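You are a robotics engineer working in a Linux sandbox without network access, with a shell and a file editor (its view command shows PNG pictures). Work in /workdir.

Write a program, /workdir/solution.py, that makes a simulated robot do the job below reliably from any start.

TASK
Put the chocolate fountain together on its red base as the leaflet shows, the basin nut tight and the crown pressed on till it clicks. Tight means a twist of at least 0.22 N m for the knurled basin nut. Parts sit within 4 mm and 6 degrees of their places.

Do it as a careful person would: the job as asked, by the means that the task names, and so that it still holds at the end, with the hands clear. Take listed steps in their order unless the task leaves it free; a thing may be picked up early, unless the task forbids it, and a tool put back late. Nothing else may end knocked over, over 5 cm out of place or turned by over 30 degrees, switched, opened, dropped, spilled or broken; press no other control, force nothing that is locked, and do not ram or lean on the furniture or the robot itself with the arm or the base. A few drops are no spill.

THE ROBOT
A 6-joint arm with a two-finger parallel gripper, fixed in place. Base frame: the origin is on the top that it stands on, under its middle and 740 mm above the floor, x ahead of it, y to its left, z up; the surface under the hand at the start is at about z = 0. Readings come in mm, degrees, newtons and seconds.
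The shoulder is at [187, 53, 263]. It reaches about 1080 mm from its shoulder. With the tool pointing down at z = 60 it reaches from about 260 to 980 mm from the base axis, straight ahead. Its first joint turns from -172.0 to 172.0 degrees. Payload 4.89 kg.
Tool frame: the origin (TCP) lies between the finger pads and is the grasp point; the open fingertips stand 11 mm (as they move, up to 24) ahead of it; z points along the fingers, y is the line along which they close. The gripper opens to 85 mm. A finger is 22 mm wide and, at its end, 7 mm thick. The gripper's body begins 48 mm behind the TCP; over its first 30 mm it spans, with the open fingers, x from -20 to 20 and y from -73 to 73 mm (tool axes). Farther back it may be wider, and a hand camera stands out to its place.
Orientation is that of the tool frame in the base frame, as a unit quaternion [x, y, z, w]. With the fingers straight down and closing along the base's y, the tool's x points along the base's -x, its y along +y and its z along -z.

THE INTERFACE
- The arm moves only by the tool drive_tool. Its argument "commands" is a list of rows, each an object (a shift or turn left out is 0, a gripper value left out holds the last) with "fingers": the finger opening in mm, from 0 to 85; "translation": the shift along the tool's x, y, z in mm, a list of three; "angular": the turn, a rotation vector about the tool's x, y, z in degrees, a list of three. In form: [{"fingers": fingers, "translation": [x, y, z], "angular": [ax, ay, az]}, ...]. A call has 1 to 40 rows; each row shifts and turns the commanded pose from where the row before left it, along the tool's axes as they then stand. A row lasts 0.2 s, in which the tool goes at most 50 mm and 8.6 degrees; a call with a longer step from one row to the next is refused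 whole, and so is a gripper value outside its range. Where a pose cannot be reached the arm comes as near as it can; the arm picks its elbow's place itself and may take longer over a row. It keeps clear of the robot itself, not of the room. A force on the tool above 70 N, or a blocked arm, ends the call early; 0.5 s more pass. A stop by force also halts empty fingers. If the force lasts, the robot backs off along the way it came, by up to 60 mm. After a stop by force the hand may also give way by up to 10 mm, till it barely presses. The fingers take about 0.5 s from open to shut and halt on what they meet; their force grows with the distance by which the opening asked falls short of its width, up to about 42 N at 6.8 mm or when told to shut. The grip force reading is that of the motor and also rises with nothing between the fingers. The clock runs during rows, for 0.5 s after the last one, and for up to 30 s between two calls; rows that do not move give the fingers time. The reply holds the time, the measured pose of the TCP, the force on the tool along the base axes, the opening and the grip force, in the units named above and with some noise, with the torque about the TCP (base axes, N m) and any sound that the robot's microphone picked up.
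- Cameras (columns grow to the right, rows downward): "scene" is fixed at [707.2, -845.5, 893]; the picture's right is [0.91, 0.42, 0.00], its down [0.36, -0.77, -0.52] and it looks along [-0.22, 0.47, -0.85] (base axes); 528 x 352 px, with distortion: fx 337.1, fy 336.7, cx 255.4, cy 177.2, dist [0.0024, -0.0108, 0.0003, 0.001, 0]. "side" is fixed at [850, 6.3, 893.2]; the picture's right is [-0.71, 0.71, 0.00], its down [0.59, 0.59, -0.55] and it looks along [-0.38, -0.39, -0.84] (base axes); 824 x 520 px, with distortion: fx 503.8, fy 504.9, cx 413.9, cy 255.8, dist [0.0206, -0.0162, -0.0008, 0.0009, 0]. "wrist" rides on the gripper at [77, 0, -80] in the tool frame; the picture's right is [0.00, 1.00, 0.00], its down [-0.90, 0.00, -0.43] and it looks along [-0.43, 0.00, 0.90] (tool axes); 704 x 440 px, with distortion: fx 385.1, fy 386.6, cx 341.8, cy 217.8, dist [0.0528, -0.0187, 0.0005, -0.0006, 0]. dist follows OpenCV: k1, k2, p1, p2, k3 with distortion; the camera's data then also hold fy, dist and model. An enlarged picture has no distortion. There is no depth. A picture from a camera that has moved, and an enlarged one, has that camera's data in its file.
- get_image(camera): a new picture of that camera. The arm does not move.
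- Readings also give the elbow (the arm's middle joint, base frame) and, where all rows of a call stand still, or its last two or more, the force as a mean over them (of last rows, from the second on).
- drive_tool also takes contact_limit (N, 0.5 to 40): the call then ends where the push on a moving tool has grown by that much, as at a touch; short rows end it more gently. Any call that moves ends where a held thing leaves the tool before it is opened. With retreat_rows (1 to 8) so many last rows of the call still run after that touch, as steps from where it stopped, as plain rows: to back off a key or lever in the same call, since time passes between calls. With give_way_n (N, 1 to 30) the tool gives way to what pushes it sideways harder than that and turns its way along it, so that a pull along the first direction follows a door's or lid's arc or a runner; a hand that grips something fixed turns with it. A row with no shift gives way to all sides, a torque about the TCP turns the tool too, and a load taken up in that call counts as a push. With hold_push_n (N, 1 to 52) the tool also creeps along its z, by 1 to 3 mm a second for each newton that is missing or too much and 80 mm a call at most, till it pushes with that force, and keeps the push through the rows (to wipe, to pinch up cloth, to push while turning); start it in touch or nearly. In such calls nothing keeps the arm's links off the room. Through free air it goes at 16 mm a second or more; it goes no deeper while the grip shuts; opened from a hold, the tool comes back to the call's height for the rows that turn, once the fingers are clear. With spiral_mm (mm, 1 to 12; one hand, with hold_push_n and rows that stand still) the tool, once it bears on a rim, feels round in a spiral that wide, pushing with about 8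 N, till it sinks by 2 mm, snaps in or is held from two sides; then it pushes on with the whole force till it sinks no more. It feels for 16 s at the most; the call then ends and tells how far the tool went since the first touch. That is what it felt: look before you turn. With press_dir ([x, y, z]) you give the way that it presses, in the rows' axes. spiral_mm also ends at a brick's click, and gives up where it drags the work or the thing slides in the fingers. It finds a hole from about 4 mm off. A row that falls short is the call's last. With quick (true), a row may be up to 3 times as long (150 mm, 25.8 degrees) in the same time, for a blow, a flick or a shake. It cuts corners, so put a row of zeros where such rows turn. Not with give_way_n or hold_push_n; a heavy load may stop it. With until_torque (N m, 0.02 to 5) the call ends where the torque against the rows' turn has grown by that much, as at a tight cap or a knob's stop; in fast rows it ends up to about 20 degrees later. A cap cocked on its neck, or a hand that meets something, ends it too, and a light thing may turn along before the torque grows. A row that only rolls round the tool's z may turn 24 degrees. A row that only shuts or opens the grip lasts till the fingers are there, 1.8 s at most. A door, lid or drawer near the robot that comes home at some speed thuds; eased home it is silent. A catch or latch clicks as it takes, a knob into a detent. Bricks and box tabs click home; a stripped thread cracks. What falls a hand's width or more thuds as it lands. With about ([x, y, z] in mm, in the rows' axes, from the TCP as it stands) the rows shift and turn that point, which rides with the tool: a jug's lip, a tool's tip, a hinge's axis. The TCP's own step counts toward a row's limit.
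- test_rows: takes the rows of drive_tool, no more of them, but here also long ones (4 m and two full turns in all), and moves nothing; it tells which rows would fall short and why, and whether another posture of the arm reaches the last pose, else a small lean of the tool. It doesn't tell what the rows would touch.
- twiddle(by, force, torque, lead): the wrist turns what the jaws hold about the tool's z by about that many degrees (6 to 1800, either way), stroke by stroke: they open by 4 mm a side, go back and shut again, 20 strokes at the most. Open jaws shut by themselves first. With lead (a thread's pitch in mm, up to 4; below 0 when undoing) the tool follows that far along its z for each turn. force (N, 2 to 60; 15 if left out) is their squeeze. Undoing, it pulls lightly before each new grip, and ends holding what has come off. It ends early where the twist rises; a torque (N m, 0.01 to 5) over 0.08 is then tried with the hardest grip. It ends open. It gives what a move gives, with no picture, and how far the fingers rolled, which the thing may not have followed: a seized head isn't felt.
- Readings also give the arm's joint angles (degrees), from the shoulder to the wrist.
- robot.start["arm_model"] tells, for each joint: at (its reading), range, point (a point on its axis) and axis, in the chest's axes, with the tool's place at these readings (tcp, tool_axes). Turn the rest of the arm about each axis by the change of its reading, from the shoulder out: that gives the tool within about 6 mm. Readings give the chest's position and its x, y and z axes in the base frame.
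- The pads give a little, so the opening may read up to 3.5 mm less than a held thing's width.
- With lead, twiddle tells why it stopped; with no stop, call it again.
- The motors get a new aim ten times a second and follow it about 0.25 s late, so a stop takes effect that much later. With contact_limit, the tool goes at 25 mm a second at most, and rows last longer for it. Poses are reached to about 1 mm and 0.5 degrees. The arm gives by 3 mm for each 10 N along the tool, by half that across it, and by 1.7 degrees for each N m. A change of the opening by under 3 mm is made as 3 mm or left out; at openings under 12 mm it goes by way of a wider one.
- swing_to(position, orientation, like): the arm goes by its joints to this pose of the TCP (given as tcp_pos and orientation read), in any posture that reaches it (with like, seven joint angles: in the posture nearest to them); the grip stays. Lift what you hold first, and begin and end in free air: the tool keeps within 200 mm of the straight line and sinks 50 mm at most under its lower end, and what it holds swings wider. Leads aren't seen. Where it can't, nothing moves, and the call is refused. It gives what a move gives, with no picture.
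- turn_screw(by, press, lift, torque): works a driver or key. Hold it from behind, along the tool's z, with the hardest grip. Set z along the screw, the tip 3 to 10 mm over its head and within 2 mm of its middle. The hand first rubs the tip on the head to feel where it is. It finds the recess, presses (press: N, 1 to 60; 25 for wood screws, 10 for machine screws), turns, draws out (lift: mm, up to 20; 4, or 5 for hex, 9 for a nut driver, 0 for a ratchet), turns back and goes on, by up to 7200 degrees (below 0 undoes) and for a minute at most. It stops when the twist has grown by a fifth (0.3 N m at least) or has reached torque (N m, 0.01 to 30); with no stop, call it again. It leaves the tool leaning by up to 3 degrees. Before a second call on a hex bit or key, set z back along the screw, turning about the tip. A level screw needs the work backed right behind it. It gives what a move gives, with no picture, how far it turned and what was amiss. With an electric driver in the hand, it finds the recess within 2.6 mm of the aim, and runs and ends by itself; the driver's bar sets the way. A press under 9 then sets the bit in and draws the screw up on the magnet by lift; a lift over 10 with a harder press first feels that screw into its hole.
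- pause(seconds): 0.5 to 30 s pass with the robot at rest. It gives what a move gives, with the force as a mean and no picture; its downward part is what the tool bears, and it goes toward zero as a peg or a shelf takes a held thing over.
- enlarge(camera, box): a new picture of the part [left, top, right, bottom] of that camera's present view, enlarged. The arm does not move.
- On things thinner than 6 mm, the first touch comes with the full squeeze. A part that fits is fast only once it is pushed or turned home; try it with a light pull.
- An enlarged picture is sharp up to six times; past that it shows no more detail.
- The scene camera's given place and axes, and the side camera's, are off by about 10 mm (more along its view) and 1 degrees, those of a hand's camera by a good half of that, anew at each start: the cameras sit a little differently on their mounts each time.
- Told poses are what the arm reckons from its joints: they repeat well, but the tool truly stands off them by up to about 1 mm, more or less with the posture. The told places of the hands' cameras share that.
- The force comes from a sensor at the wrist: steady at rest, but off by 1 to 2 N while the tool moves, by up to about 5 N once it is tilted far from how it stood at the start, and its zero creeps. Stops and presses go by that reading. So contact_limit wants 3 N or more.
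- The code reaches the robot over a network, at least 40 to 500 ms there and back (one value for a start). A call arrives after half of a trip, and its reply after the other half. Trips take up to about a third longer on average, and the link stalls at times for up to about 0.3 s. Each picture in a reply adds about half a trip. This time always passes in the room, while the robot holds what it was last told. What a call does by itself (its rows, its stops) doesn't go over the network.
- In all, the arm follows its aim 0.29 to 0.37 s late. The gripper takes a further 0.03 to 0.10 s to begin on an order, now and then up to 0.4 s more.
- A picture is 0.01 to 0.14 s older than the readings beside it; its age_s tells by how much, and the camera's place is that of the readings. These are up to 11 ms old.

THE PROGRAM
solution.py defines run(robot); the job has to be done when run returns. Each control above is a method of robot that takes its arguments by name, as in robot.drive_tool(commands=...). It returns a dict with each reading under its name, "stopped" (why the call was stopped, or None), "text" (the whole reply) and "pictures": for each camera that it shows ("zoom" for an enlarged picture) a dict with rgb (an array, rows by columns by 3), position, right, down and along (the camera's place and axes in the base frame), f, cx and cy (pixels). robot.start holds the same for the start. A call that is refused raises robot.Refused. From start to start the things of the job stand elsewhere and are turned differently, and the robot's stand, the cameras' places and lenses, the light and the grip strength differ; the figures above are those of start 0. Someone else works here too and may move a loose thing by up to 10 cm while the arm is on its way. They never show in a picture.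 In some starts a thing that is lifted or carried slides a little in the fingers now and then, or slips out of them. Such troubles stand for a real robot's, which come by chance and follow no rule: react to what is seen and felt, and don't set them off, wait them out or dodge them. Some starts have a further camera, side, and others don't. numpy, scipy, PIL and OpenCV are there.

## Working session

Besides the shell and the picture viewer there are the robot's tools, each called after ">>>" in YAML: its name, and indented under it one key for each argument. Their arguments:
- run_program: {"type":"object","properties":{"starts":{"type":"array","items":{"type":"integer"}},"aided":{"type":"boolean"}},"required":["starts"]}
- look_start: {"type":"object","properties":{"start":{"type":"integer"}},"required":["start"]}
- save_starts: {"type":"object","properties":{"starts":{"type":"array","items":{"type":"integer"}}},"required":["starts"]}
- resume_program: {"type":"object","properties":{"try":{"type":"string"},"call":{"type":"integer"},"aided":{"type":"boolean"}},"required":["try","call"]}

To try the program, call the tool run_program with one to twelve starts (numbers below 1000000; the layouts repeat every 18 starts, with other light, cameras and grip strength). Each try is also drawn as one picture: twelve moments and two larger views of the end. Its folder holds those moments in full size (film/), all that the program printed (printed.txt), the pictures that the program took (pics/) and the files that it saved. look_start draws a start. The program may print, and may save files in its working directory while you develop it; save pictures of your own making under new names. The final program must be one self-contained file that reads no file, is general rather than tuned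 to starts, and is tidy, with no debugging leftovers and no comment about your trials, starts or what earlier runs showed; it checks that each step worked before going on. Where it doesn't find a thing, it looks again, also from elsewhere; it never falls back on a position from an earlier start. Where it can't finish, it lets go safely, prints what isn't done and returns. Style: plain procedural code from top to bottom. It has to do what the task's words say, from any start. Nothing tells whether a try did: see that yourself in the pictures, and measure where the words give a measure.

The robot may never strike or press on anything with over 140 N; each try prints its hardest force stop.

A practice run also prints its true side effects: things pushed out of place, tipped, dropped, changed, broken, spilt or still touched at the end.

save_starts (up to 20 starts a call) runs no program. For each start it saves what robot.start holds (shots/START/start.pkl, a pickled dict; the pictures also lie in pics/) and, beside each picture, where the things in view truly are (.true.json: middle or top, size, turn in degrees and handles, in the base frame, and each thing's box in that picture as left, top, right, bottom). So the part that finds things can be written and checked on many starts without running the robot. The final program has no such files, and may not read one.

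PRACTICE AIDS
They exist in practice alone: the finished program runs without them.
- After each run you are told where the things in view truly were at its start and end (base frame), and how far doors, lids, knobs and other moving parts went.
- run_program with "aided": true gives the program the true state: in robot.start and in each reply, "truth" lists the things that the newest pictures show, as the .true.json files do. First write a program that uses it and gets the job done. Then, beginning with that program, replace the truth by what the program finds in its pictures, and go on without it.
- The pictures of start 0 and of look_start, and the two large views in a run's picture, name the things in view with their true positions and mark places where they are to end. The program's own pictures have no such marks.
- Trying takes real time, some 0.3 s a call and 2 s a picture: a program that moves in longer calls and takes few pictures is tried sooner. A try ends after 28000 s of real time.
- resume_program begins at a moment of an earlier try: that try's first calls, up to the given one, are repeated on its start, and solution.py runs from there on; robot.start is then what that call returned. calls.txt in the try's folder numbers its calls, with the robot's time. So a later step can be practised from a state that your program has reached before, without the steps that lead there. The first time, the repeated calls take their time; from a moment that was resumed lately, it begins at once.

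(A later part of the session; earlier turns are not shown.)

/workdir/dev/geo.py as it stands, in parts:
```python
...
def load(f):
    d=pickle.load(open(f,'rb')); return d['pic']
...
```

```bash
cd /workdir; cat src/b_vision.py
```

```text
# ---------------------------------------------------------------- pictures

def view_of(picture, on_wrist):
    rgb = picture['rgb']
    axes = Rotation.from_matrix(np.c_[picture['right'], picture['down'], picture['along']]).as_matrix()
    return {'told': frame(picture['position'], axes), 'on_wrist': on_wrist, 'gap': state['gap'], 'rgb': rgb,
            'image': cv2.GaussianBlur(np.sqrt(rgb.astype(np.float32)), (0, 0), 1.0), 'f': picture['f'],
            'centre': np.array([picture['cx'], picture['cy']]), 'size': np.array(rgb.shape[1::-1])}


def camera_of(view):
    return view['told'] @ state['correction'] if view['on_wrist'] else view['told']


def project(view, points):
    seen = apply(inv(camera_of(view)), points)
    return view['centre'] + view['f'] * seen[..., :2] / np.maximum(seen[..., 2:], 1)


def unproject(view, pixels, height):
    camera = camera_of(view)
    rays = np.c_[(pixels - view['centre']) / view['f'], np.ones(len(pixels))] @ camera[:3, :3].T
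    return camera[:3, 3] + rays * (height - camera[2, 3]) / np.minimum(rays[:, 2:], -0.05)


def pixels_per_mm(view, name, pose):
    return view['f'] / norm(apply(pose, [0, 0, RINGS[name][0][1]]) - camera_of(view)[:3, 3])


def in_sight(view, name, pose, points, others):
    """Which of a part's points are in the picture, unhidden by itself, other parts or the fingers."""
    world, eye = apply(pose, points), camera_of(view)[:3, 3]
    steps = np.r_[np.arange(1.5, 40, 0.75), np.arange(40, 260, 2.0)]
    steps = np.minimum(steps, norm(eye - world, axis=1)[:, None])
    rays = world[:, None] + unit(eye - world)[:, None] * steps[..., None]
    hidden = inside(name, pose, rays, -1).any(1)
    for other, other_pose in others:
        hidden |= inside(other, other_pose, rays, 3).any(1)
    if view['on_wrist']:
        to_tool = state['mount'] @ inv(view['told'])
        rays = apply(to_tool, eye + unit(world - eye)[:, None] * np.minimum(
            np.arange(60, 140, 2.0), norm(eye - world, axis=1)[:, None])[..., None])
        x, y, z = abs(rays[..., 0]), abs(rays[..., 1]) - view['gap'] / 2, rays[..., 2]
        finger = (x < 12.5) & (y < 9) & (z < finger_reach(view['gap']) + 1)
        hidden |= ((y > -0.7) & (finger | (x < 15) & (y < 18) & (z < 3) | (x < 21) & (y < 45) & (z < -15))).any(1)
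    pixels = project(view, world)
    return ~hidden & (pixels > 3).all(1) & (pixels < view['size'] - 4).all(1)


def finger_reach(gap):
    """How far the fingertips stand ahead of the TCP."""
    return np.sqrt(57 ** 2 - (gap / 2 - 5.3) ** 2) - 32.2


def edge_field(view, shrink, blur):
    """Edge directions as doubled-angle vectors, whose length saturates with the contrast."""
    fields = view.setdefault('fields', {})
    if (shrink, blur) not in fields:
        image = np.sqrt(view['rgb'].astype(np.float32))
        image = cv2.resize(image, None, fx=1 / shrink, fy=1 / shrink, interpolation=cv2.INTER_AREA)
        gx, gy = cv2.Scharr(image, -1, 1, 0) / 16, cv2.Scharr(image, -1, 0, 1) / 16
        field = np.dstack([(gx * gx - gy * gy).sum(2), 2 * (gx * gy).sum(2)])
        field /= (gx * gx + gy * gy).sum(2, keepdims=True) + 0.6
        fields[shrink, blur] = cv2.GaussianBlur(field, (0, 0), blur)
    return fields[shrink, blur]


def match(view, points, directions, poses, shrink=1, blur=1.0):
    """For each pose, how well the picture's edges run along the given ones (up to 1)."""
    field, scores = edge_field(view, shrink, blur), []
    points, directions = points.T.astype(np.float32), directions.T.astype(np.float32)
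    cx, cy = ((view['centre'] + 0.5) / shrink - 0.5).tolist()
    f = float(view['f'] / shrink)
    for first in range(0, len(poses), 2000):
        seen = (inv(camera_of(view)) @ poses[first:first + 2000]).astype(np.float32)
        p, d = seen[:, :3, :3] @ points + seen[:, :3, 3:], seen[:, :3, :3] @ directions
        x, y = p[:, 0] / np.maximum(p[:, 2], 1), p[:, 1] / np.maximum(p[:, 2], 1)
        dx, dy = d[:, 0] - x * d[:, 2], d[:, 1] - y * d[:, 2]
        found = cv2.remap(field, cx + f * x, cy + f * y, cv2.INTER_LINEAR)
        along = found[..., 0] * (dy * dy - dx * dx) - 2 * found[..., 1] * dx * dy
        scores.append((along / (dx * dx + dy * dy + 1e-6)).mean(1))
    return np.concatenate(scores)


def nearest_edges(view, pose, points, directions, reach):
    """Look across each model edge for a picture edge: found or not, its pixel, and the normal."""
    pixels = project(view, apply(pose, points))
    along = unit(project(view, apply(pose, points + 0.1 * directions)) - pixels)
    normals = np.c_[along[:, 1], -along[:, 0]]
    offsets = np.arange(-reach - 1, reach + 1.01, 0.5)
    grid = pixels[:, None] + offsets[None, :, None] * normals[:, None]
    profile = np.mean([cv2.remap(view['image'], (grid + k * along[:, None]).astype(np.float32), None,
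                                 cv2.INTER_LINEAR, borderMode=cv2.BORDER_REPLICATE) for k in (-1.5, 0, 1.5)], 0)
    slope = norm(profile[:, 2:] - profile[:, :-2], axis=-1)
    before, here, after, offsets = slope[:, :-2], slope[:, 1:-1], slope[:, 2:], offsets[2:-2]
    peaks = (here >= after) & (here > before) & (here > 0.15)
    best = np.argmax(peaks * here / (here + 0.6) * np.exp(-0.5 * (offsets / reach) ** 2), 1)
    between = 0.25 * (before - after) / np.minimum(before - 2 * here + after, -1e-6)
    offset = offsets[best] + between[np.arange(len(best)), best]
    return peaks.any(1), pixels + offset[:, None] * normals, normals


def fit(view, name, pose, spread, points, directions):
    """Pull a nearly right pose onto the picture's edges. Gives it with the share of edges found."""
    pivot, change = RINGS[name][0][1], np.zeros(6)
    stiffness = 1 / np.maximum(spread, 1e-3) ** 2
    for reach_mm in (1.0, 0.6, 0.35):
        reach = max(2.5, reach_mm * pixels_per_mm(view, name, pose))
        found, pixels, normals = nearest_edges(view, nudged(pose, change, pivot), points, directions, reach)
        if found.sum() < 12:
            return pose, 0.0

        def misses(c):
            now = project(view, apply(nudged(pose, c, pivot), points[found]))
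            return ((now - pixels[found]) * normals[found]).sum(1) * 3 / reach

        for _ in range(4):
            miss = misses(change)
            slopes = np.stack([(misses(change + d) - miss) / 0.01 for d in 0.01 * np.eye(6)], 1)
            weight = 1 / (1 + miss ** 2) ** 2
            change = change - np.linalg.solve(slopes.T @ (weight[:, None] * slopes) + np.diag(stiffness),
                                              slopes.T @ (weight * miss) + stiffness * change)
    return nudged(pose, change, pivot), (abs(misses(change)) < 1.2).sum() / max(len(points), 60)


def refine(view, name, pose, spread, others=(), guesses=None):
    """The best pose within about the spread (three shifts, three turns) of a guess, and its quality."""
    spread, pivot, rng = np.array(spread, float), RINGS[name][0][1], np.random.default_rng(1)
    points, directions = edges_of(name, 36)
    seen = in_sight(view, name, pose, points, others)
    if seen.sum() < 12:
        return pose, 0.0
    shrink = max(1, round(pixels_per_mm(view, name, pose) / 2))
    poses = pose[None] if guesses is None else guesses
    for scale, blur in ((1, 2.0), (0.35, 1.5), (0.12, 1.0), (0.05, 1.0)):
        changes = rng.uniform(-scale, scale, (3000, 6)) * spread
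        poses = np.concatenate([poses, nudged(poses[rng.integers(len(poses), size=3000)], changes, pivot)])
        poses = poses[np.argsort(-match(view, points[seen], directions[seen], poses, shrink, blur))[:25]]
    points, directions = edges_of(name)
    results = []
    for start in (pose, poses[0], poses[12]):
        seen = in_sight(view, name, start, points, others)
        if seen.sum() >= 12:
            results.append(fit(view, name, start, spread, points[seen], directions[seen]))
    return max(results, key=lambda result: result[1], default=(pose, 0.0))


def best_apart(poses, scores, count, distance):
    """The best poses that lie at least a distance apart."""
    chosen, scores = [], scores.copy()
    while len(chosen) < count and len(scores) and scores.max() > 0:
        best = scores.argmax()
        chosen.append((poses[best], scores[best]))
        scores[norm(poses[:, :2, 3] - poses[best, :2, 3], axis=1) < distance] = 0
    return chosen


def pixel_grid(view, step):
    return np.mgrid[2:view['size'][0] - 2:step, 2:view['size'][1] - 2:step].reshape(2, -1).T.astype(float)


def upright_candidates(view, name):
    """Where in a wide picture a part may be standing, the likeliest first."""
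    top = RINGS[name][0][1]
    poses = frame(unproject(view, pixel_grid(view, 2), top + 3) - [0, 0, top])
    points, directions = stacked([ring(r, z, 16) for r, z in RINGS[name]])
    poses = poses[np.argsort(-match(view, points, directions, poses, 1, 1.2))[:1500]]
    spins = range(0, 360, 60) if name == 'auger' else [0]
    poses = np.concatenate([poses @ frame(rotation=turn([0, 0, spin])) for spin in spins])
    return best_apart(poses, match(view, *edges_of(name, 36), poses), 4, 12)


def base_candidates(view):
    """Red discs of the base's size, the likeliest first."""
    r, g, b = cv2.GaussianBlur(view['rgb'], (0, 0), 1).astype(np.float32).transpose(2, 0, 1)
    red = ((r > 1.9 * g) & (r > 1.9 * b) & (r > 35)).astype(np.float32)
    pixels = pixel_grid(view, 2)
    centres = unproject(view, pixels[red[pixels[:, 1].astype(int), pixels[:, 0].astype(int)] > 0], 45)
    centres = centres[(norm(centres[:, :2], axis=1) < 1150) & (centres[:, 2] < 46)][:30000] * [1, 1, 0]
    if not len(centres):
        return []

    def redness(radius):
        pixels = project(view, centres[:, None] + ring(radius, 45, 20)[0])
        return cv2.remap(red, pixels.astype(np.float32), None, cv2.INTER_LINEAR).mean(1)

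    return best_apart(frame(centres), (redness(38) + redness(58)) / 2 - redness(105) - 0.3, 3, 120)


def tray_places(view):
    """The middles of the blue patches that have about a tray's size."""
    r, g, b = cv2.GaussianBlur(view['rgb'], (0, 0), 1).astype(np.float32).transpose(2, 0, 1)
    count, labels = cv2.connectedComponents(((b > 1.15 * r) & (b > 25)).astype(np.uint8))
    places = []
    for label in np.flatnonzero(np.bincount(labels.ravel(), minlength=count)[1:] > 150) + 1:
        patch = unproject(view, np.argwhere(labels == label)[:, ::-1], TRAY_FLOOR)
        middle, size, _ = cv2.minAreaRect(patch[:, :2].astype(np.float32))
        if 150 < max(size) < 420 and norm(np.array(middle) - where['base'][:2, 3]) < 650:
            places.append(np.r_[middle, 0])
    return places


def leaflet_in(view):
    """The pose of the leaflet's sheet (origin amid its lower edge, y up the sheet), and a score."""
    half, height = LEAFLET_SIZE[0] / 2, LEAFLET_SIZE[1]
    curves = [line((-half, y, 0), (half, y, 0), 14) for y in (0, 94, 182, height)]
    curves += [line((x, 0, 0), (x, height, 0), 14) for x in (-half, half)]
    curves += [line((x, 94, 0), (x, 270, 0), 6) for x in (-100, 0, 100)]
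    angle, x, y = np.mgrid[0:360:4, -200:201:14, 90:420:8].reshape(3, -1)
    spins = turn(angle[:, None] * UP)
    feet = where['base'][:3, 3] + (spins @ np.c_[x, y, 6 + 0 * x][..., None])[..., 0]
    poses, rng = frame(feet, spins @ turn([LEAFLET_SLOPE, 0, 0])), np.random.default_rng(1)
    for scale, blur in ((1, 2.0), (0.5, 1.5), (0.2, 1.0)):
        poses = poses[np.argsort(-match(view, *stacked(curves), poses, 1, blur))[:100]]
        changes = rng.uniform(-scale, scale, (5000, 6)) * [10, 10, 4, 1, 1, 3]
        poses = nudged(np.repeat(poses, 50, 0), changes, 0)
    scores = match(view, *stacked(curves), poses)
    return poses[scores.argmax()], scores.max()
```

```bash
cd /workdir; cat dev/kin.py; cat dev/mot.py; sed -n '/def calibrate/,/^def /p' dev/core.py; sed -n '/def overlay/,/^def /p' dev/core.py
```

```text
def load_arm(start):
    m=start['arm_model']; use=[i for i,a in enumerate(m['axis']) if np.any(a)]
    chest=frame(start['chest position'],np.array(start['chest axes']).T)
    tool=chest@frame(m['tcp'],Rot.from_matrix(np.array(m['tool_axes']).T).as_matrix())
    S['arm']=dict(use=use,at=np.array(m['at'])[use],range=np.array(m['range'])[use],point=apply(chest,np.array(m['point'])[use]),axis=unit(np.array(m['axis'])[use]@chest[:3,:3].T),tool=tool)
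def forward(q):
    a=S['arm']; T=np.eye(4); pts=[]; axs=[]
    for p,w,d in zip(a['point'],a['axis'],np.radians(q-a['at'])):
        pts.append(apply(T,p)); axs.append(T[:3,:3]@w); R=cv2.Rodrigues(w*d)[0]; T=T@frame(p-R@p,R)
    return T@a['tool'],np.array(pts),np.array(axs)
def wrap(a): return (a+180)%360-180
def joints_for(T):
    a=S['arm']; d=T[:2,3]-a['point'][0,:2]; az=np.degrees(np.arctan2(d[1],d[0]))-12
    q=np.array([az,25,95,120,90,wrap(az-np.degrees(np.arctan2(-T[0,1],T[1,1])))])
    for _ in range(25):
        F,pts,axs=forward(q); e=np.r_[T[:3,3]-F[:3,3],300*cv2.Rodrigues(T[:3,:3]@F[:3,:3].T)[0].ravel()]
        if np.linalg.norm(e)<.5:
            q[5]=wrap(q[5]); ok=np.all((q>a['range'][:,0]+6)&(q<a['range'][:,1]-6)) and q[2]>18 and 25<q[4]<155
            return q if ok else None
        J=np.vstack([np.cross(axs,F[:3,3]-pts).T,300*axs.T]); dq=np.degrees(np.linalg.solve(J.T@J+25*np.eye(6),J.T@e))
        q=q+dq*min(1,25/abs(dq).max())
    return None
def joints(): return np.array(S['r']['joint angles'])[S['arm']['use']]
def drive(rows,**kw):
    for i in range(0,len(rows),40):
        r=note(S['robot'].drive_tool(commands=rows[i:i+40],**kw))
        for row in rows[i:i+40]: S['aim']=S['aim']@frame(row.get('translation',(0,0,0)),turn(row.get('angular',(0,0,0))))
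        if r['stopped'] or 'hold_push_n' in kw or 'give_way_n' in kw or np.linalg.norm(S['aim'][:3,3]-S['tool'][:3,3])>3: S['aim']=S['tool']
        if r['stopped']: break
    return r
def go(T,step=45,rot=8,still=0,**kw): return drive(rows_between(S['aim'],T,step,rot)+[{}]*still,**kw)
def shift(d,**kw): return go(frame(d)@S['aim'],**kw)
def swing(T,step=45):
    q0,q1=joints(),joints_for(T); A=S['aim']; way=[A]; n=1+int(abs(q1-q0).max()/30)
    for k in range(1,n): way.append(frame(A[:3,3]+(T[:3,3]-A[:3,3])*k/n,forward(q0+(q1-q0)*k/n)[0][:3,:3]))
    way.append(T)
    return drive([r for a,b in zip(way,way[1:]) for r in rows_between(a,b,step)])
def travel(T,z=260,step=45):
    if z>S['aim'][2,3]: shift([0,0,z-S['aim'][2,3]],step=step)
    swing(frame([0,0,max(0,z-T[2,3])])@T,step); go(T,step)
_begin=begin
def begin(robot):
    _begin(robot); S['aim']=S['tool']
    if 'arm_model' in robot.start: load_arm(robot.start)
    else: load_arm({'arm_model': {'at': [-67.49, -3.51, 0.0, 118.47, 115.06, 90.1, -67.44], 'range': [[-170.0, 170.0], [-95.0, 112.0], [0.0, 0.0], [2.0, 164.0], [-66.0, 273.0], [-170.0, 170.0], [-175.0, 175.0]], 'point': [[60.0, 0.0, 0.0], [187.5, 52.8, 0.0], [187.5, 52.8, 0.0], [56.5, 26.7, 424.2], [192.6, -301.6, 258.8], [309.9, -253.0, 258.8], [348.1, -345.6, 159.0]], 'axis': [[0.0, 0.0, 1.0], [0.9238, 0.3828, 0.0], [0.0, 0.0, 0.0], [0.9238, 0.3828, 0.0], [-0.9238, -0.3828, 0.0], [-0.3828, 0.9238, -0.0018], [-0.001, -0.0024, -1.0]], 'slides': [False, False, False, False, False, False, False], 'tcp': [347.9, -345.9, 17.0], 'tool_axes': [[-1.0, 0.0008, 0.001], [0.0008, 1.0, -0.0024], [-0.001, -0.0024, -1.0]]}, 'chest position': [0.1, 0.0, 263.0], 'chest axes': [[1.0, -0.0002, 0.0], [0.0002, 1.0, 0.0], [0.0, 0.0, 1.0]]})
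def upright(T,p,yaw=0):
    ax=np.cross(T[:3,2],UP); return frame(p,turn([0,0,yaw])@turn(np.degrees(ax))@T[:3,:3])
HAND=(4,4,4,4,4,.01)
def in_hand(name,H,tag,slack=HAND):
    T=measure(name,S['tool']@H,slack,tag=tag); H2=inv(S['tool'])@T; print('    moved in hand',show(inv(H)@H2)); return H2
def lower(dz,limit=5,step=2):
    z=S['tool'][2,3]; r=shift([0,0,-dz],step=step,contact_limit=limit); brief(f'lowered {z-S["tool"][2,3]:.1f} of {dz}'); return r
KNOWN=('arm_model','mean force','stopped','text','time_s','tcp_pos','orientation','contact_force','ft_torque','finger_gap','finger_force','joint angles','elbow','chest position','chest axes','truth','pictures',"joints allow a turn about the tool's z of")
def note(r):
    if 'tcp_pos' in r:
        S['tool']=frame(r['tcp_pos'],Rot.from_quat(r['orientation']).as_matrix()); S['r']=r; S['gap']=r['finger_gap']
        ex={k:v for k,v in r.items() if k not in KNOWN}
        ex={k:v for k,v in ex.items() if not k.startswith('stopped in')}
        if ex or r['stopped']: print('   >>',(r['stopped'] or '')[:60],ex)
    for t in r.get('truth',[]): S.setdefault('T',{})[t['name']]=t
    return r
def brief(tag=''):
    r=S['r']; print(tag,'t',r['time_s'],'p',r['tcp_pos'],'F',r['contact_force'],'M',r['ft_torque'],'gap',r['finger_gap'],r['finger_force'])
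def down(yaw,pitch=0): return turn([0,0,yaw])@np.diag([-1.,1,-1])@turn([0,pitch,0])
def rows_between(A,B,step=45,rot=8):
    rv=Rot.from_matrix(A[:3,:3].T@B[:3,:3]).as_rotvec(degrees=True); d=B[:3,3]-A[:3,3]
    n=max(1,int(np.ceil(max(np.linalg.norm(d)/step,np.linalg.norm(rv)/rot))))
    return [{'translation':((A[:3,:3]@turn(rv*i/n)).T@d/n).tolist(),'angular':(rv/n).tolist()} for i in range(n)]
def drive(rows,**kw):
    for i in range(0,len(rows),40):
        r=note(S['robot'].drive_tool(commands=rows[i:i+40],**kw))
        if r['stopped']: break
    return r
def go(T,step=45,rot=8,still=0,**kw): return drive(rows_between(S['tool'],T,step,rot)+[{}]*still,**kw)
def shift(d,**kw): return go(frame(d)@S['tool'],**kw)
def grip(w,n=1): return drive([{'fingers':w}]+[{}]*n)
def truth(n):
    return [t for k,t in S['T'].items() if n in k and 'tray' not in k and (n!='basin' or 'nut' not in k)][0]
def tpose(n):
    t=truth(n); return frame(t['centre'][:2]+[t['foot_top_z'][0]],turn([0,0,t['yaw']]))
def cam_at(target,dist,yaw,pitch=0):
    R=down(yaw,pitch)
    return frame(np.array(target)-R@(np.array([77,0,-80])+dist*np.array([-.429,0,.903])),R)
def look(pts=None,tag=None,margin=8):
    box=[0,0,704,440]
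    if pts is not None:
        v=dict(S['wide'],told=S['tool']@S['mount']); uv=project(v,pts); lo,hi=uv.min(0)-margin,uv.max(0)+margin
        h=min(220,max(37,(hi[1]-lo[1])/2,(hi[0]-lo[0])/3.2)); half=np.array([1.6*h,h]); mid=np.clip((lo+hi)/2,half,[704,440]-half)
        box=np.r_[mid-half,mid+half].tolist()
    r=note(S['robot'].enlarge(camera='wrist',box=box)); v=make_view(r['pictures']['zoom']); v['tool']=S['tool']=v['told']@inv(S['mount'])
    if tag: pickle.dump({k:x for k,x in v.items() if k!='img'},open(tag+'.pkl','wb'))
    return v
def corners(name,pose): return apply(pose,np.vstack([circle(r,z,12)[0] for r,z in OUTLINE[name]]))
def show(T): return f'{np.round(T[:3,3],2)} ax {np.round(np.degrees(T[:2,2]),2)} yaw {np.degrees(np.arctan2(T[1,0],T[0,0])):.1f}'
def begin(robot):
    S['robot']=robot; note(robot.start)
    note(robot.pause(seconds=.5)); r=note(robot.get_image(camera='wrist'))
    S['wide']=make_view(r['pictures']['wrist']); S['mount']=inv(S['tool'])@S['wide']['told']
    note(robot.get_image(camera='scene'))
def travel(T,z=260):
    shift([0,0,max(0,z-S['tool'][2,3])]); go(frame([0,0,max(0,z-T[2,3])])@T); go(T)
def measure(name,pose,slack=(5,5,1,.1,.1,.01),others=(),tag=None,reaches=(3,1.5,.8,.4,.25)):
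    v=look(corners(name,pose),tag); T,q=fit(name,pose,[v],np.array(slack),others,reaches)
    print(tag,name,show(T),'q',round(q,2))
    if tag: overlay(v,[(name,T)]+list(others),tag+'.png')
    return T
def calibrate(name,pose,views):
    pts,tans=model(name,120); x=np.r_[S['cal'],0,0]
    for reach in (6,4,2.5,1.5,.8,.5):
        S['cal']=x[:6]; now=frame(np.r_[x[6:],0])@pose; obs=[]
        for v in views:
            m=visible(v,name,now,pts); px=max(2,reach*px_per_mm(v,now)); ok,uv,n=find_edges(v,now,pts[m],tans[m],px)
            obs.append((v,apply(pose,pts[m][ok]),uv[ok],n[ok],px))
        def miss(x): return np.concatenate([((project(v,p+np.r_[x[6:],0],x[:6])-uv)*n).sum(1)/px*3 for v,p,uv,n,px in obs]+[x[:6]/[5,5,5,.5,.5,.5]])
        s=least_squares(miss,x,loss='cauchy'); x=s.x
    S['cal']=x[:6]
    return frame(np.r_[x[6:],0])@pose,np.mean(abs(s.fun)<1.2)
def overlay(view,items,fn):
    im=view['rgb'][:,:,::-1].copy()
    for name,pose in items:
        p,t=model(name); m=visible(view,name,pose,p,[i for i in items if i[0]!=name])
        for u in project(view,apply(pose,p[m])): cv2.circle(im,(int(u[0]*16),int(u[1]*16)),16,(0,255,0),-1,cv2.LINE_AA,4)
    cv2.imwrite(fn,im)
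def calibrate(name,pose,views):
```

View /workdir/start0/pics/000_side.png

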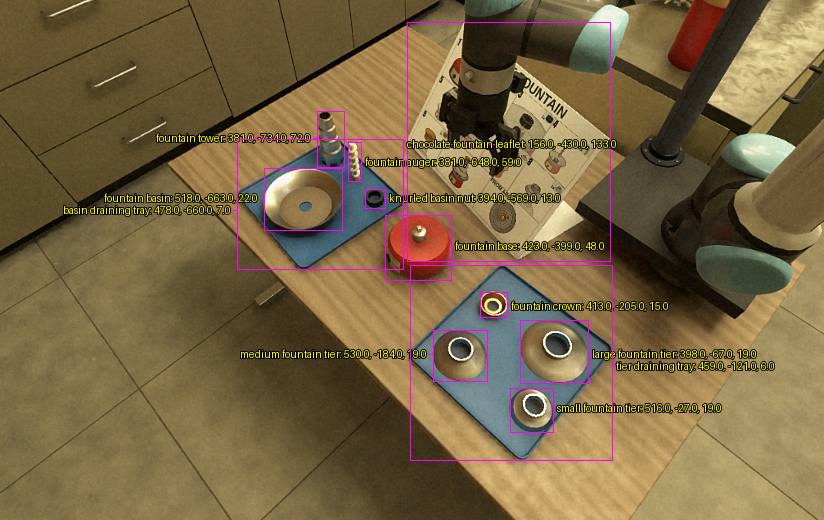

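```bash
cd /workdir; cat dev/e3.py; echo -------; cat dev/e5.py; echo -------; cat dev/e6.py; echo ------; cat dev/e7.py; echo -----; cat dev/t1.py; nproc; free -g
```

```text
def run(robot):
    begin(robot); np.set_printoptions(suppress=True)
    base=tpose('base'); vs=[]
    for yaw,d in [(-150,230),(-60,300),(30,230),(-60,190)]:
        go(cam_at(apply(base,[0,0,60]),d,yaw)); vs.append(look(corners('base',base)))
    base,q=calibrate('base',base,vs); print(np.round(S['cal'],2),show(base),q)
    print(joints(),joints_for(S['tool']))
    basin=tpose('basin')
    al=np.radians(37); u=np.array([np.cos(1.2),np.sin(1.2),0]); z=-(np.sin(al)*u+np.cos(al)*UP); y=(np.cos(al)*u-np.sin(al)*UP); R=np.c_[np.cross(y,z),y,z]
    G=frame(basin[:3,3]+83.5*u+35*UP-3*z,R); print(joints_for(G))
    grip(26)
    travel(G@frame([0,0,-60]),220); basin=measure('basin',basin,tag='basin1')
    G=frame(basin[:3,3]+83.5*u+35*UP-3*z,R)
    go(G,step=10,contact_limit=8); brief('at'); H=inv(S['tool'])@basin; grip(0,3); brief('shut')
    H=in_hand('basin',H,'basin2')
    shift([0,0,30],step=10,still=3); brief('lifted'); H=in_hand('basin',H,'basin3')
    shift([0,0,110])
    go(upright(S['tool']@H,np.r_[base[:2,3],115])@inv(H),step=25,still=2); brief('over')
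    H=in_hand('basin',H,'basin4')
    measure('base',base,others=[('basin',S['tool']@H)],tag='base4')
    go(upright(S['tool']@H,np.r_[base[:2,3],88])@inv(H),step=5,still=2); brief('close'); print(show(S['tool']@H))
    H=in_hand('basin',H,'basin5')
    lower(30); print(show(S['tool']@H))
    H=in_hand('basin',H,'basin6')
-------
def tr(*names):
    for n in names: t=truth(n); print('   truth',n,t['centre'],t['yaw'],t['tilt'],t['foot_top_z'])
def run(robot):
    begin(robot); np.set_printoptions(suppress=True); S['cal']=np.array([-4.61,-0.08,3.98,0.02,0.55,-0.39])
    shift([0,0,60]); base=tpose('base')
    go(cam_at(apply(base,[0,0,70]),200,-60)); nut=measure('nut',frame(np.r_[base[:2,3],64]),(3,3,3,.1,.1,.01),tag='nut7'); basin=measure('basin',frame(np.r_[base[:2,3],60]),(3,3,3,2,2,.01),others=[('nut',nut)],tag='basin7')
    base[:2,3]=nut[:2,3]
    aug=tpose('auger'); R=down(10); grip(45)
    travel(frame(aug[:3,3]+[0,0,170],R),220); aug=measure('auger',aug,(3,3,.5,.1,.1,5),tag='aug1')
    G=frame(aug[:3,3]+[0,0,103],R); go(G,step=10,contact_limit=8); H=inv(S['tool'])@aug; grip(12,2); brief('shut'); H=in_hand('auger',H,'aug2',(2,2,2,2,2,5))
    shift([0,0,160]); H=in_hand('auger',H,'aug3',(2,2,2,2,2,5))
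    sc=robot.start.get('pictures',{})
    home=frame([500,-480,330],down(-40)); swing(home)
    d=unit(np.array([707,-845,893])-[520,-520,400]); 
    # tip the auger so that its socket faces the scene camera
    az=np.degrees(np.arctan2(d[1],d[0]))
    go(frame([560,-560,420],down(az,-60))); r=go(frame([560,-560,480],down(az,-115))); brief('show'); print(S['r']['joint angles'])
    cur=S['tool']@H; print(cur)
    v=make_view(note(robot.get_image(camera='scene'))['pictures']['scene'],False); u=project(v,cur[:3,3])
    note(robot.enlarge(camera='scene',box=[u[0]-44,u[1]-29,u[0]+44,u[1]+29]))
    go(frame([560,-560,420],down(az,-60))); go(home)
    for dyaw in (45,):
        want=frame(np.r_[base[:2,3],115],turn([0,0,68+dyaw-90]))
        swing(want@inv(H)); H=in_hand('auger',H,'aug4',(2,2,2,2,2,5))
        want[2,3]=99; go(want@inv(H),step=5,still=2); print(show(S['tool']@H))
        lower(20,5); print(show(S['tool']@H)); H=in_hand('auger',H,'aug5',(2,2,2,2,2,5)); tr('auger')
        for k in range(8):
            drive([{'angular':[0,0,3]}]*3,hold_push_n=4); brief('turn'); print(show(S['tool']@H))
        H=in_hand('auger',H,'aug6',(2,2,2,2,2,5)); tr('auger')
-------
def tr(*names):
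    for n in names: t=truth(n); print('   truth',n,t['centre'],t['yaw'],t['tilt'],t['foot_top_z'])
def st(tag,H):
    r=S['r']; c=S['tool']@H; print(f"  {tag}: {np.round(c[:3,3],1)} F {r['contact_force']} t {r['time_s']}")
def trials(name,H,want,zs,offs):
    for meth in ('limit','give','spiral'):
        for off in offs:
            go(frame(np.r_[off,0])@want@inv(H),step=5,still=1); c=S['tool']@H; dz=c[2,3]-zs+1
            if meth=='limit': shift([0,0,-dz],step=2,contact_limit=6)
            if meth=='give': shift([0,0,-dz],step=1.5,contact_limit=8,give_way_n=1.5)
            if meth=='spiral':
                shift([0,0,-dz],step=2,contact_limit=4)
                if (S['tool']@H)[2,3]>zs+2: drive([{}]*5,hold_push_n=6,spiral_mm=2,press_dir=(S['tool'][:3,:3].T@-UP).tolist())
            st(f'{meth} {off} from {np.round(c[:2,3]-want[:2,3],1)}',H)
            shift([0,0,want[2,3]-(S['tool']@H)[2,3]],step=5)
        H=in_hand(name,H,None,(2,2,2,2,2,5 if name=='auger' else .01)); tr('base')
    return H
def run(robot):
    begin(robot); np.set_printoptions(suppress=True); S['cal']=np.array([-4.61,-0.08,3.98,0.02,0.55,-0.39])
    shift([0,0,60]); base=tpose('base')
    go(cam_at(apply(base,[0,0,70]),200,-60)); nut=measure('nut',frame(np.r_[base[:2,3],64]),(3,3,3,.1,.1,.01),tag='nut7')
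    base[:2,3]=nut[:2,3]
    aug=tpose('auger'); R=down(10); grip(45)
    travel(frame(aug[:3,3]+[0,0,170],R),220); aug=measure('auger',aug,(3,3,.5,.1,.1,5))
    G=frame(aug[:3,3]+[0,0,103],R); go(G,step=10,contact_limit=8); H=inv(S['tool'])@aug; grip(12,2)
    shift([0,0,160])
    want=frame(np.r_[base[:2,3],130],turn([0,0,68-90]))
    swing(want@inv(H)); H=in_hand('auger',H,'aug4',(2,2,2,2,2,5)); nut=measure('nut',nut,others=[('auger',S['tool']@H)],tag='nut8')
    want[:2,3]=nut[:2,3]; want[2,3]=99
    H=trials('auger',H,want,82,[[0,0],[.8,0],[0,-1.5]])
    go(want@inv(H),step=5,still=1); shift([0,0,-20],step=2,contact_limit=4); drive([{}]*5,hold_push_n=6,spiral_mm=2); st('final',H)
    grip(45); shift([0,0,50]); look(); tr('auger','base')
------
def tr(*names):
    for n in names: t=truth(n); print('   truth',n,t['centre'],t['yaw'],t['tilt'],t['foot_top_z'])
def st(tag,H):
    r=S['r']; c=S['tool']@H; print(f"  {tag}: {show(c)} F {r['contact_force']} t {r['time_s']}")
def settle(T):
    go(T,step=5)
    for k in range(4):
        e=T[:3,3]-S['tool'][:3,3]
        if np.linalg.norm(e[:2])<.3: break
        A=S['aim']; B=frame(.7*e)@A; drive(rows_between(A,frame([2,2,2])@B)+rows_between(frame([2,2,2])@B,B)); S['aim']=frame(T[:3,3],B[:3,:3]) if 0 else B
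    print('   settle',k,np.round(e,1))
def put(name,H,xy,z_in,z_seat,stack,ref):
    want=upright(S['tool']@H,np.r_[xy,z_in+4]); settle(want@inv(H)); st('hover',H)
    H=in_hand(name,H,name+'_h',(2,2,2,2,2,.01))
    for k in range(3):
        shift([0,0,z_seat-2-(S['tool']@H)[2,3]],step=3,contact_limit=7,give_way_n=1.5); st('down',H)
        if (S['tool']@H)[2,3]<z_seat+1: break
    H=in_hand(name,H,name+'_s',(2,2,2,2,2,.01)); return H
def run(robot):
    begin(robot); np.set_printoptions(suppress=True); S['cal']=np.array([-4.61,-0.08,3.98,0.02,0.55,-0.39])
    base=tpose('base'); aug=tpose('auger')
    tow=tpose('tower'); R=down(-100); grip(55)
    shift([0,0,60]); travel(frame(tow[:3,3]+[0,0,200],R),260); tow=measure('tower',tow,tag='tow1')
    go(frame(tow[:3,3]+[0,0,130],R),step=10,contact_limit=8); H=inv(S['tool'])@tow; grip(20,2); brief('shut')
    shift([0,0,230]); swing(frame(np.r_[base[:2,3]+[18,-30],350],down(-60))); H=in_hand('tower',H,'tow2')
    aug=measure('auger',aug,(3,3,1,1,1,3),others=[('tower',S['tool']@H)],tag='aug7'); nut=measure('nut',frame(np.r_[base[:2,3],64]),others=[('auger',aug),('tower',S['tool']@H)],tag='nut9')
    H=put('tower',H,nut[:2,3],192,65,[],0); grip(55); shift([0,0,60]); look(); tr('tower','auger')
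    tow=frame(np.r_[nut[:2,3],65])
    for name,r,zs,pitch in [('large',25.5,96.5,35),('medium',22.5,128.8,35),('small',19.5,158.8,35),('crown',26,192,0)]:
        P=tpose(name); R=down(-20,pitch); grip(2*r+20)
        G=lambda P: frame(P[:3,3]+[0,0,24 if pitch else 16],R)@frame([0,0,-14 if pitch else -10])
        travel(frame([0,0,80])@G(P),270); P=measure(name,P,tag=name+'1')
        go(G(P),step=10,contact_limit=8); H=inv(S['tool'])@P; grip(0,2); brief('shut'); H=in_hand(name,H,name+'2')
        shift([0,0,230]); c=frame([0,0,0],turn([0,0,-40]))@S['tool']@H
        swing(upright(c,np.r_[tow[:2,3],215])@inv(H)); H=in_hand(name,H,name+'3')
        tow=measure('tower',tow,(3,3,1,.5,.5,.01),others=[(name,S['tool']@H)],tag=name+'4')
        H=put(name,H,apply(tow,[0,0,135])[:2],200-(14 if pitch else 0),zs,[],0)
        if name=='crown':
            for f in (12,20,30):
                r_=drive([{}]*5,hold_push_n=f); st(f'press {f}',H)
            H=in_hand(name,H,name+'5')
        grip(2*r+20); shift([0,0,250-S['tool'][2,3]],step=15); look(); tr(name,'tower')
    go(cam_at(apply(tow,[0,0,70]),300,-60,-20)); look(tag='end')
-----
import pickle,glob,json,time,sys
exec(open('/workdir/src/a_head.py').read()+open('/workdir/src/b_vision.py').read())
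np.set_printoptions(suppress=True,precision=1)
def undist(p):
    K=np.array([[p['f'],0,p['cx']],[0,p['fy'],p['cy']],[0,0,1]]); K2=K.copy(); K2[1,1]=p['f']
    return dict(p,rgb=cv2.undistort(p['rgb'],K,np.array(p['dist']),None,K2))
for s in range(18):
    d=pickle.load(open(f'/workdir/shots/{s}/start.pkl','rb')); T={}
    for f in glob.glob(f'/workdir/shots/{s}/pics/*.true.json'):
        for t in json.load(open(f))['things']: T[t['name']]=t
    state.update(gap=85,correction=np.eye(4))
    for cam in ('scene','side'):
        v=view_of(undist(d['pictures'][cam]),False); c=np.array(T['fountain base']['centre'][:2]); t0=time.time()
        bc=base_candidates(v); where['base']=frame(np.r_[c,0])
        L,sc=leaflet_in(v); lt=T.get('chocolate fountain leaflet')
        e=(apply(frame(lt['centre'][:2]+[0],turn([0,0,lt['yaw']])),[0,-96.5,6])-L[:3,3], round(wrap(bearing(L[:3,0])-lt['yaw']),1)) if lt else (L[:3,3],round(bearing(L[:3,0])))
        print(s,cam,[(round(norm(p[:2,3]-c)),round(float(q),2)) for p,q in bc],[np.round(p[:2]-c).astype(int).tolist() for p in tray_places(v)],'L',round(float(sc),2),*e,'' if lt else '(abs)',round(time.time()-t0,1))
2
               total        used        free      shared  buff/cache   available
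Mem:               3           0           3           0           0           3
Swap:              0           0           0
```

```bash
cd /workdir; ls shots/0 shots/0/pics; python3 -c "
import json
d=json.load(open('shots/0/pics/000_scene.true.json'))
for t in (d if isinstance(d,list) else d['things']): print(t)
" | cut -c1-420; ls runs/*/ | head -150
```

```text
shots/0:
pics
start.pkl

shots/0/pics:
000_scene.json
000_scene.png
000_scene.true.json
000_side.json
000_side.png
000_side.true.json
000_wrist.json
000_wrist.png
000_wrist.true.json
{'name': 'fountain base', 'centre': [423.0, -399.0, 48.0], 'size': [136.0, 136.0, 95.0], 'yaw': 68.0, 'tilt': 0, 'foot_top_z': [0.0, 95.0], 'box': [213, 155, 259, 201]}
{'name': 'fountain basin', 'centre': [518.0, -663.0, 22.0], 'size': [170.0, 170.0, 35.0], 'yaw': 86.0, 'tilt': 0, 'foot_top_z': [4.0, 39.0], 'box': [190, 238, 258, 306]}
{'name': 'fountain auger', 'centre': [381.0, -648.0, 59.0], 'size': [21.0, 21.0, 110.0], 'yaw': 86.0, 'tilt': 0, 'foot_top_z': [4.0, 114.0], 'box': [170, 231, 186, 252]}
{'name': 'fountain tower', 'centre': [381.0, -734.0, 72.0], 'size': [51.0, 51.0, 135.0], 'yaw': 86.0, 'tilt': 0, 'foot_top_z': [4.0, 139.0], 'box': [144, 255, 176, 288]}
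{'name': 'large fountain tier', 'centre': [398.0, -67.0, 19.0], 'size': [124.0, 124.0, 30.0], 'yaw': 91.0, 'tilt': 0, 'foot_top_z': [4.0, 34.0], 'box': [253, 92, 289, 119]}
{'name': 'medium fountain tier', 'centre': [530.0, -184.0, 19.0], 'size': [100.0, 100.0, 30.0], 'yaw': 91.0, 'tilt': 0, 'foot_top_z': [4.0, 34.0], 'box': [279, 129, 310, 154]}
{'name': 'small fountain tier', 'centre': [516.0, -27.0, 19.0], 'size': [76.0, 76.0, 30.0], 'yaw': -79.0, 'tilt': 0, 'foot_top_z': [4.0, 34.0], 'box': [296, 97, 318, 115]}
{'name': 'knurled basin nut', 'centre': [394.0, -569.0, 13.0], 'size': [42.0, 42.0, 17.0], 'yaw': 86.0, 'tilt': 0, 'foot_top_z': [4.0, 21.0], 'box': [193, 217, 208, 232]}
{'name': 'fountain crown', 'centre': [413.0, -205.0, 15.0], 'size': [52.0, 52.0, 21.0], 'yaw': -68.0, 'tilt': 0, 'foot_top_z': [4.0, 25.0], 'box': [251, 124, 267, 140]}
{'name': 'chocolate fountain leaflet', 'centre': [156.0, -430.0, 133.0], 'size': [420.0, 193.0, 265.0], 'yaw': 79.0, 'tilt': 0, 'foot_top_z': [0.0, 265.0], 'box': [46, 49, 221, 227]}
{'name': 'tier draining tray', 'centre': [459.0, -121.0, 6.0], 'size': [270.0, 280.0, 12.0], 'yaw': 91.0, 'tilt': 0, 'foot_top_z': [0.0, 12.0], 'box': [229, 83, 332, 164]}
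{'name': 'basin draining tray', 'centre': [478.0, -660.0, 7.0], 'size': [270.0, 280.0, 14.0], 'yaw': 86.0, 'tilt': 0, 'foot_top_z': [0.0, 14.0], 'box': [140, 205, 281, 342]}
runs/002_start0/:
calls.txt
film
film.png
pics
printed.txt
solution.py

runs/003_start0/:
auger_-150.pkl
auger_-150.png
auger_-150_z.pkl
auger_-150_z.png
auger_-60.pkl
auger_-60.png
auger_-60_z.pkl
auger_-60_z.png
base_-150.pkl
base_-150.png
base_-150_z.pkl
base_-150_z.png
base_-60.pkl
base_-60.png
base_-60_z.pkl
base_-60_z.png
base_30.pkl
base_30.png
base_30_z.pkl
base_30_z.png
basin_-60.pkl
basin_-60.png
basin_-60_z.pkl
basin_-60_z.png
basin_30.pkl
basin_30.png
basin_30_z.pkl
basin_30_z.png
calls.txt
crown_-110.pkl
crown_-110.png
crown_-110_z.pkl
crown_-110_z.png
crown_-20.pkl
crown_-20.png
crown_-20_z.pkl
crown_-20_z.png
f0.pkl
f0.png
film
film.png
large_-20.pkl
large_-20.png
large_-20_z.pkl
large_-20_z.png
large_70.pkl
large_70.png
large_70_z.pkl
large_70_z.png
medium_-20.pkl
medium_-20.png
medium_-20_z.pkl
medium_-20_z.png
nut_-150.pkl
nut_-150.png
nut_-150_z.pkl
nut_-150_z.png
nut_-60.pkl
nut_-60.png
nut_-60_z.pkl
nut_-60_z.png
pics
printed.txt
small_-20.pkl
small_-20.png
small_-20_z.pkl
small_-20_z.png
solution.py
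tower_-150.pkl
tower_-150.png
tower_-150_z.pkl
tower_-150_z.png
tower_-60.pkl
tower_-60.png
tower_-60_z.pkl
tower_-60_z.png

runs/004_start0/:
auger.pkl
auger.png
base.pkl
base.png
basin.pkl
basin.png
calls.txt
crown.pkl
crown.png
film
film.png
large.pkl
large.png
leaf.pkl
leaf.png
leaf0.pkl
leaf0.png
leaf1.pkl
leaf1.png
leaf2.pkl
leaf2.png
leaf3.pkl
leaf3.png
leaf4.pkl
leaf4.png
lo1.pkl
lo1.png
lo2.pkl
lo2.png
lo3.pkl
lo3.png
medium.pkl
medium.png
nut.pkl
nut.png
pics
printed.txt
small.pkl
small.png
solution.py
stud.pkl
stud.png
tower.pkl
tower.png

runs/005_start0/:
basin0.pkl
basin0.png
basin1.pkl
basin1.png
basin2.pkl
basin2.png
basin3.pkl
basin3.png
basin4.pkl
basin4.png
cal0.pkl
cal1.pkl
cal2.pkl
cal3.pkl
calls.txt
film
film.png
```

```bash
cd /workdir; ls runs/005_start0 runs/00[6-9]_start0 runs/01*_start0 | grep -v png | tr '\n' ' '; cat > dev/p2i.py <<'E'
import sys,pickle,cv2,numpy as np
out,cols,w=sys.argv[1],int(sys.argv[2]),int(sys.argv[3]); ims=[]
for f in sys.argv[4:]:
    d=pickle.load(open(f,'rb')); rgb=d['pic']['rgb'] if 'pic' in d else d['rgb']
    im=cv2.resize(rgb[:,:,::-1],(w,int(w*440/704))).copy(); cv2.putText(im,f.split('/')[-1],(4,14),0,.45,(0,255,255),1); ims.append(im)
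while len(ims)%cols: ims.append(ims[0]*0)
cv2.imwrite(out,np.vstack([np.hstack(ims[i:i+cols]) for i in range(0,len(ims),cols)]))
E
python3 dev/p2i.py /tmp/m.png 2 704 runs/004_start0/stud.pkl runs/005_start0/cal0.pkl runs/005_start0/cal3.pkl runs/011_start0/nut9.pkl
```

```text
runs/005_start0: basin0.pkl basin1.pkl basin2.pkl basin3.pkl basin4.pkl cal0.pkl cal1.pkl cal2.pkl cal3.pkl calls.txt film pics printed.txt solution.py  runs/006_start0: calls.txt film pics printed.txt solution.py  runs/007_start0: base4.pkl basin1.pkl basin2.pkl basin3.pkl basin4.pkl basin5.pkl basin6.pkl calls.txt film pics printed.txt solution.py  runs/008_start0: basin1.pkl basin4.pkl basin6.pkl basin7.pkl basin8.pkl calls.txt film nut1.pkl nut2.pkl nut3.pkl nut4.pkl nut5.pkl nut60.pkl nut61.pkl nut62.pkl nut63.pkl pics printed.txt solution.py  runs/009_start0: aug1.pkl aug2.pkl aug3.pkl aug4.pkl aug5.pkl aug6.pkl basin7.pkl calls.txt film nut7.pkl pics printed.txt solution.py  runs/010_start0: aug4.pkl calls.txt film nut7.pkl nut8.pkl pics printed.txt solution.py  runs/011_start0: aug7.pkl calls.txt crown1.pkl crown2.pkl crown3.pkl crown4.pkl crown5.pkl crown_h.pkl crown_s.pkl end.pkl film large1.pkl large2.pkl large3.pkl large4.pkl large_h.pkl large_s.pkl medium1.pkl medium2.pkl medium3.pkl medium4.pkl medium_h.pkl medium_s.pkl nut9.pkl pics printed.txt small1.pkl small2.pkl small3.pkl small4.pkl small_h.pkl small_s.pkl solution.py tow1.pkl tow2.pkl tower_h.pkl tower_s.pkl 
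```

View /tmp/m.png

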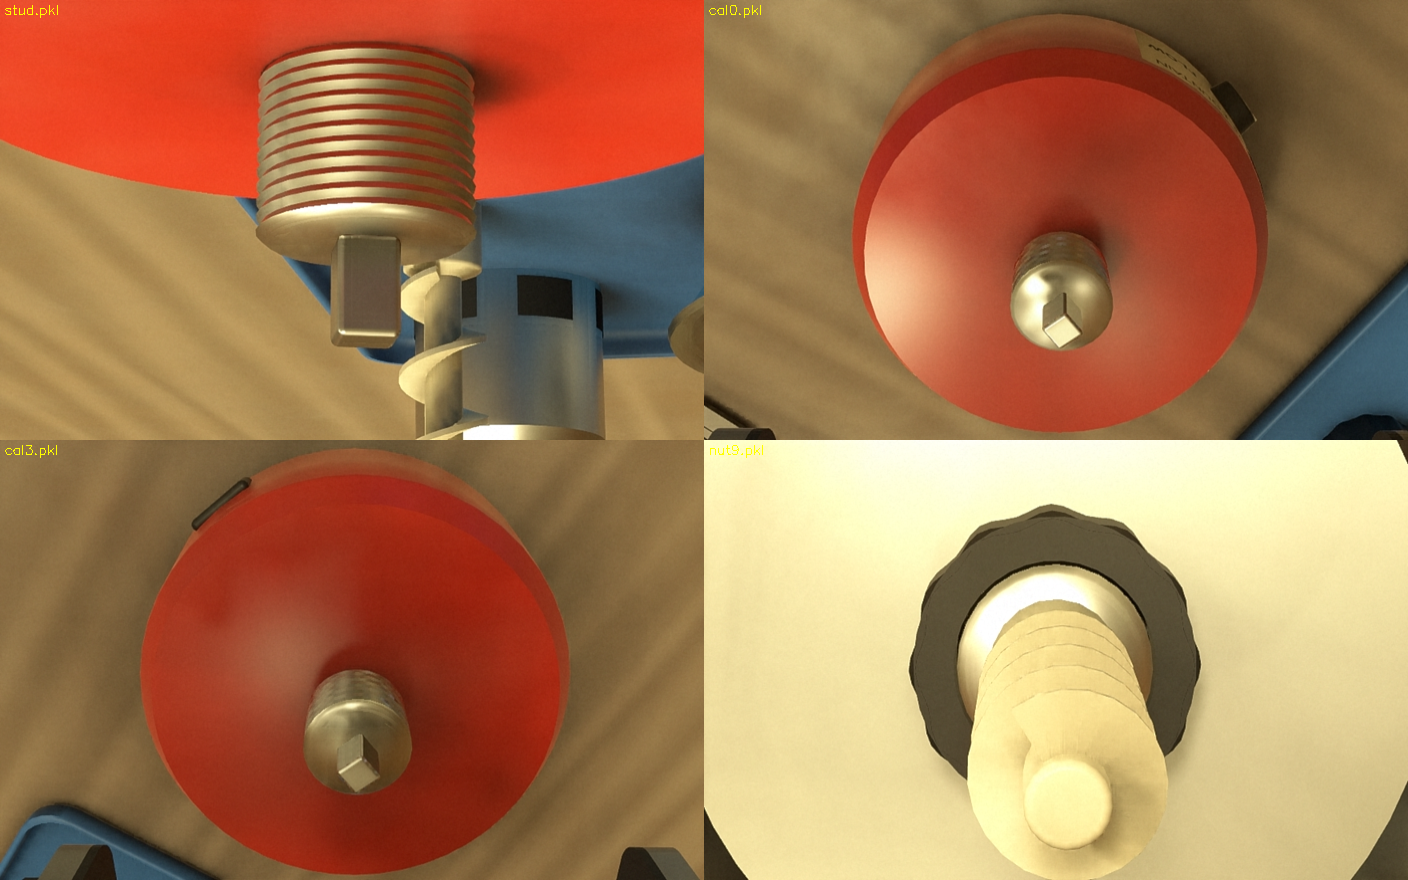

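```bash
cd /workdir; python3 dev/p2i.py /tmp/m.png 4 440 runs/007_start0/basin2.pkl runs/007_start0/base4.pkl runs/007_start0/basin5.pkl runs/007_start0/basin6.pkl runs/008_start0/nut2.pkl runs/008_start0/nut4.pkl runs/008_start0/nut5.pkl runs/008_start0/nut63.pkl runs/010_start0/aug4.pkl runs/010_start0/nut8.pkl runs/011_start0/tow2.pkl runs/011_start0/tower_s.pkl runs/011_start0/large3.pkl runs/011_start0/large4.pkl runs/011_start0/large_s.pkl runs/011_start0/small_s.pkl runs/011_start0/crown3.pkl runs/011_start0/crown4.pkl runs/011_start0/crown5.pkl runs/011_start0/end.pkl; cat runs/008_start0/printed.txt | cut -c1-260 | tail -50
```

```text
basin7 basin [ 422.43 -400.36   59.57] ax [ 0.16 -0.05] yaw 0.0 q 0.77
nut1 nut [ 393.76 -570.36    4.28] ax [-0.    0.02] yaw 86.0 q 0.9
shut t 70.8 p [394.0, -569.9, 29.3] F [0.2, -0.4, 0.3] M [0.02, 0.05, 0.01] gap 42.1 42.3
nut2 nut [ 394.35 -569.73    4.29] ax [-0.17  0.15] yaw 86.0 q 0.95
    moved in hand [ 0.74 -0.28  0.1 ] ax [0.15 0.19] yaw -0.1
nut3 nut [ 422.47 -424.81  119.1 ] ax [-0.28  0.24] yaw 116.1 q 0.93
    moved in hand [0.1  0.02 0.07] ax [-0.06  0.06] yaw -0.0
basin8 basin [ 422.31 -400.23   59.3 ] ax [ 0.15 -0.05] yaw 0.0 q 0.73
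close t 80.1 p [423.0, -400.6, 111.9] F [0.2, -0.3, -0.1] M [0.03, 0.01, 0.01] gap 42.1 41.5
[ 422.5  -400.73   87.15] ax [-0.25  0.31] yaw 116.1
nut4 nut [ 423.42 -400.47   87.1 ] ax [-0.29  0.29] yaw 116.1 q 0.96
    moved in hand [-0.04 -0.   -0.02] ax [ 0.03 -0.02] yaw -0.0
   >> stopped in row 6: the force on the tool changed by as much a {}
lowered 7.0 of 25 t 82.5 p [423.3, -400.4, 104.9] F [-0.6, 0.2, -0.2] M [0.03, 0.02, 0.01] gap 42.1 41.8
[ 422.82 -400.56   80.14] ax [-0.24  0.35] yaw 116.1
nut5 nut [ 423.71 -400.65   80.1 ] ax [-0.22  0.26] yaw 116.1 q 0.91
    moved in hand [-0.03 -0.   -0.03] ax [ 0.   -0.01] yaw -0.0
   >>  {'fingers rolled': 720.0, 'strokes': 6}
twiddle t 136.8 p [422.6, -400.1, 102.7] F [0.2, -0.1, 0.1] M [0.0, 0.01, 0.01] gap 61.6 0.0
05, -0.01, 0.09]
ft_torque: [0.0, 0.01, 0.01]
finger_gap: 61.6
finger_force: 0.0
joint angles: [-62.8, 24.4, 0.0, 116.8, 141.3, 88.7, -2.9]
elbow: [147.3, -153.0, 650.1]
chest position: [0.1, 0.0, 263.0]
chest axes: [[1.0, 0.0, 0.0], [0.0, 1.0, 0.0], [0.0, 0.0, 1.0]]
fingers rolled: 720.0
strokes: 6
[([423.0, -399.0, 81.0], 115.0, 0)]
nut60 nut [ 421.9  -398.89   79.85] ax [-1.27  0.07] yaw 116.0 q 0.17
[([423.0, -399.0, 81.0], 115.0, 0), ([422.0, -399.0, 78.0], 82.0, 0), ([423.0, -399.0, 48.0], 68.0, 0)]
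   >>  {'fingers rolled': 720.0, 'strokes': 6}
twiddle t 192.6 p [422.0, -399.1, 98.8] F [-0.1, -0.3, 0.1] M [0.02, -0.04, -0.01] gap 61.9 0.0

[([423.0, -399.0, 77.0], 109.0, 0)]
nut61 nut [ 422.71 -399.62   68.82] ax [-0.02  0.03] yaw 116.0 q 0.95
[([423.0, -399.0, 77.0], 109.0, 0), ([422.0, -399.0, 78.0], 82.0, 0), ([423.0, -399.0, 48.0], 68.0, 0)]
   >>  {'fingers rolled': 720.0, 'strokes': 6}
twiddle t 248.4 p [420.9, -396.7, 94.6] F [0.1, -0.5, -0.2] M [0.06, -0.01, -0.01] gap 60.8 0.1

[([422.0, -398.0, 73.0], 105.0, 0)]
nut62 nut [ 422.02 -398.73   64.96] ax [0.   0.07] yaw 115.9 q 0.9
[([422.0, -398.0, 73.0], 105.0, 0), ([422.0, -398.0, 78.0], 82.0, 0), ([422.0, -398.0, 48.0], 69.0, 0)]
   >> the twist at the wrist rose to the torque asked for {'fingers rolled': 102.0, 'strokes': 3}
twiddle t 265.8 p [421.3, -397.5, 93.9] F [0.3, 0.0, -0.5] M [-0.02, 0.02, 0.02] gap 60.8 0.1

[([422.0, -397.0, 72.0], -43.0, 0)]
nut63 nut [ 422.22 -396.2    70.91] ax [-0.38 -0.01] yaw 27.9 q 0.15
[([422.0, -397.0, 72.0], -43.0, 0), ([421.0, -397.0, 78.0], 82.0, 0), ([422.0, -397.0, 48.0], 68.0, 0)]
```

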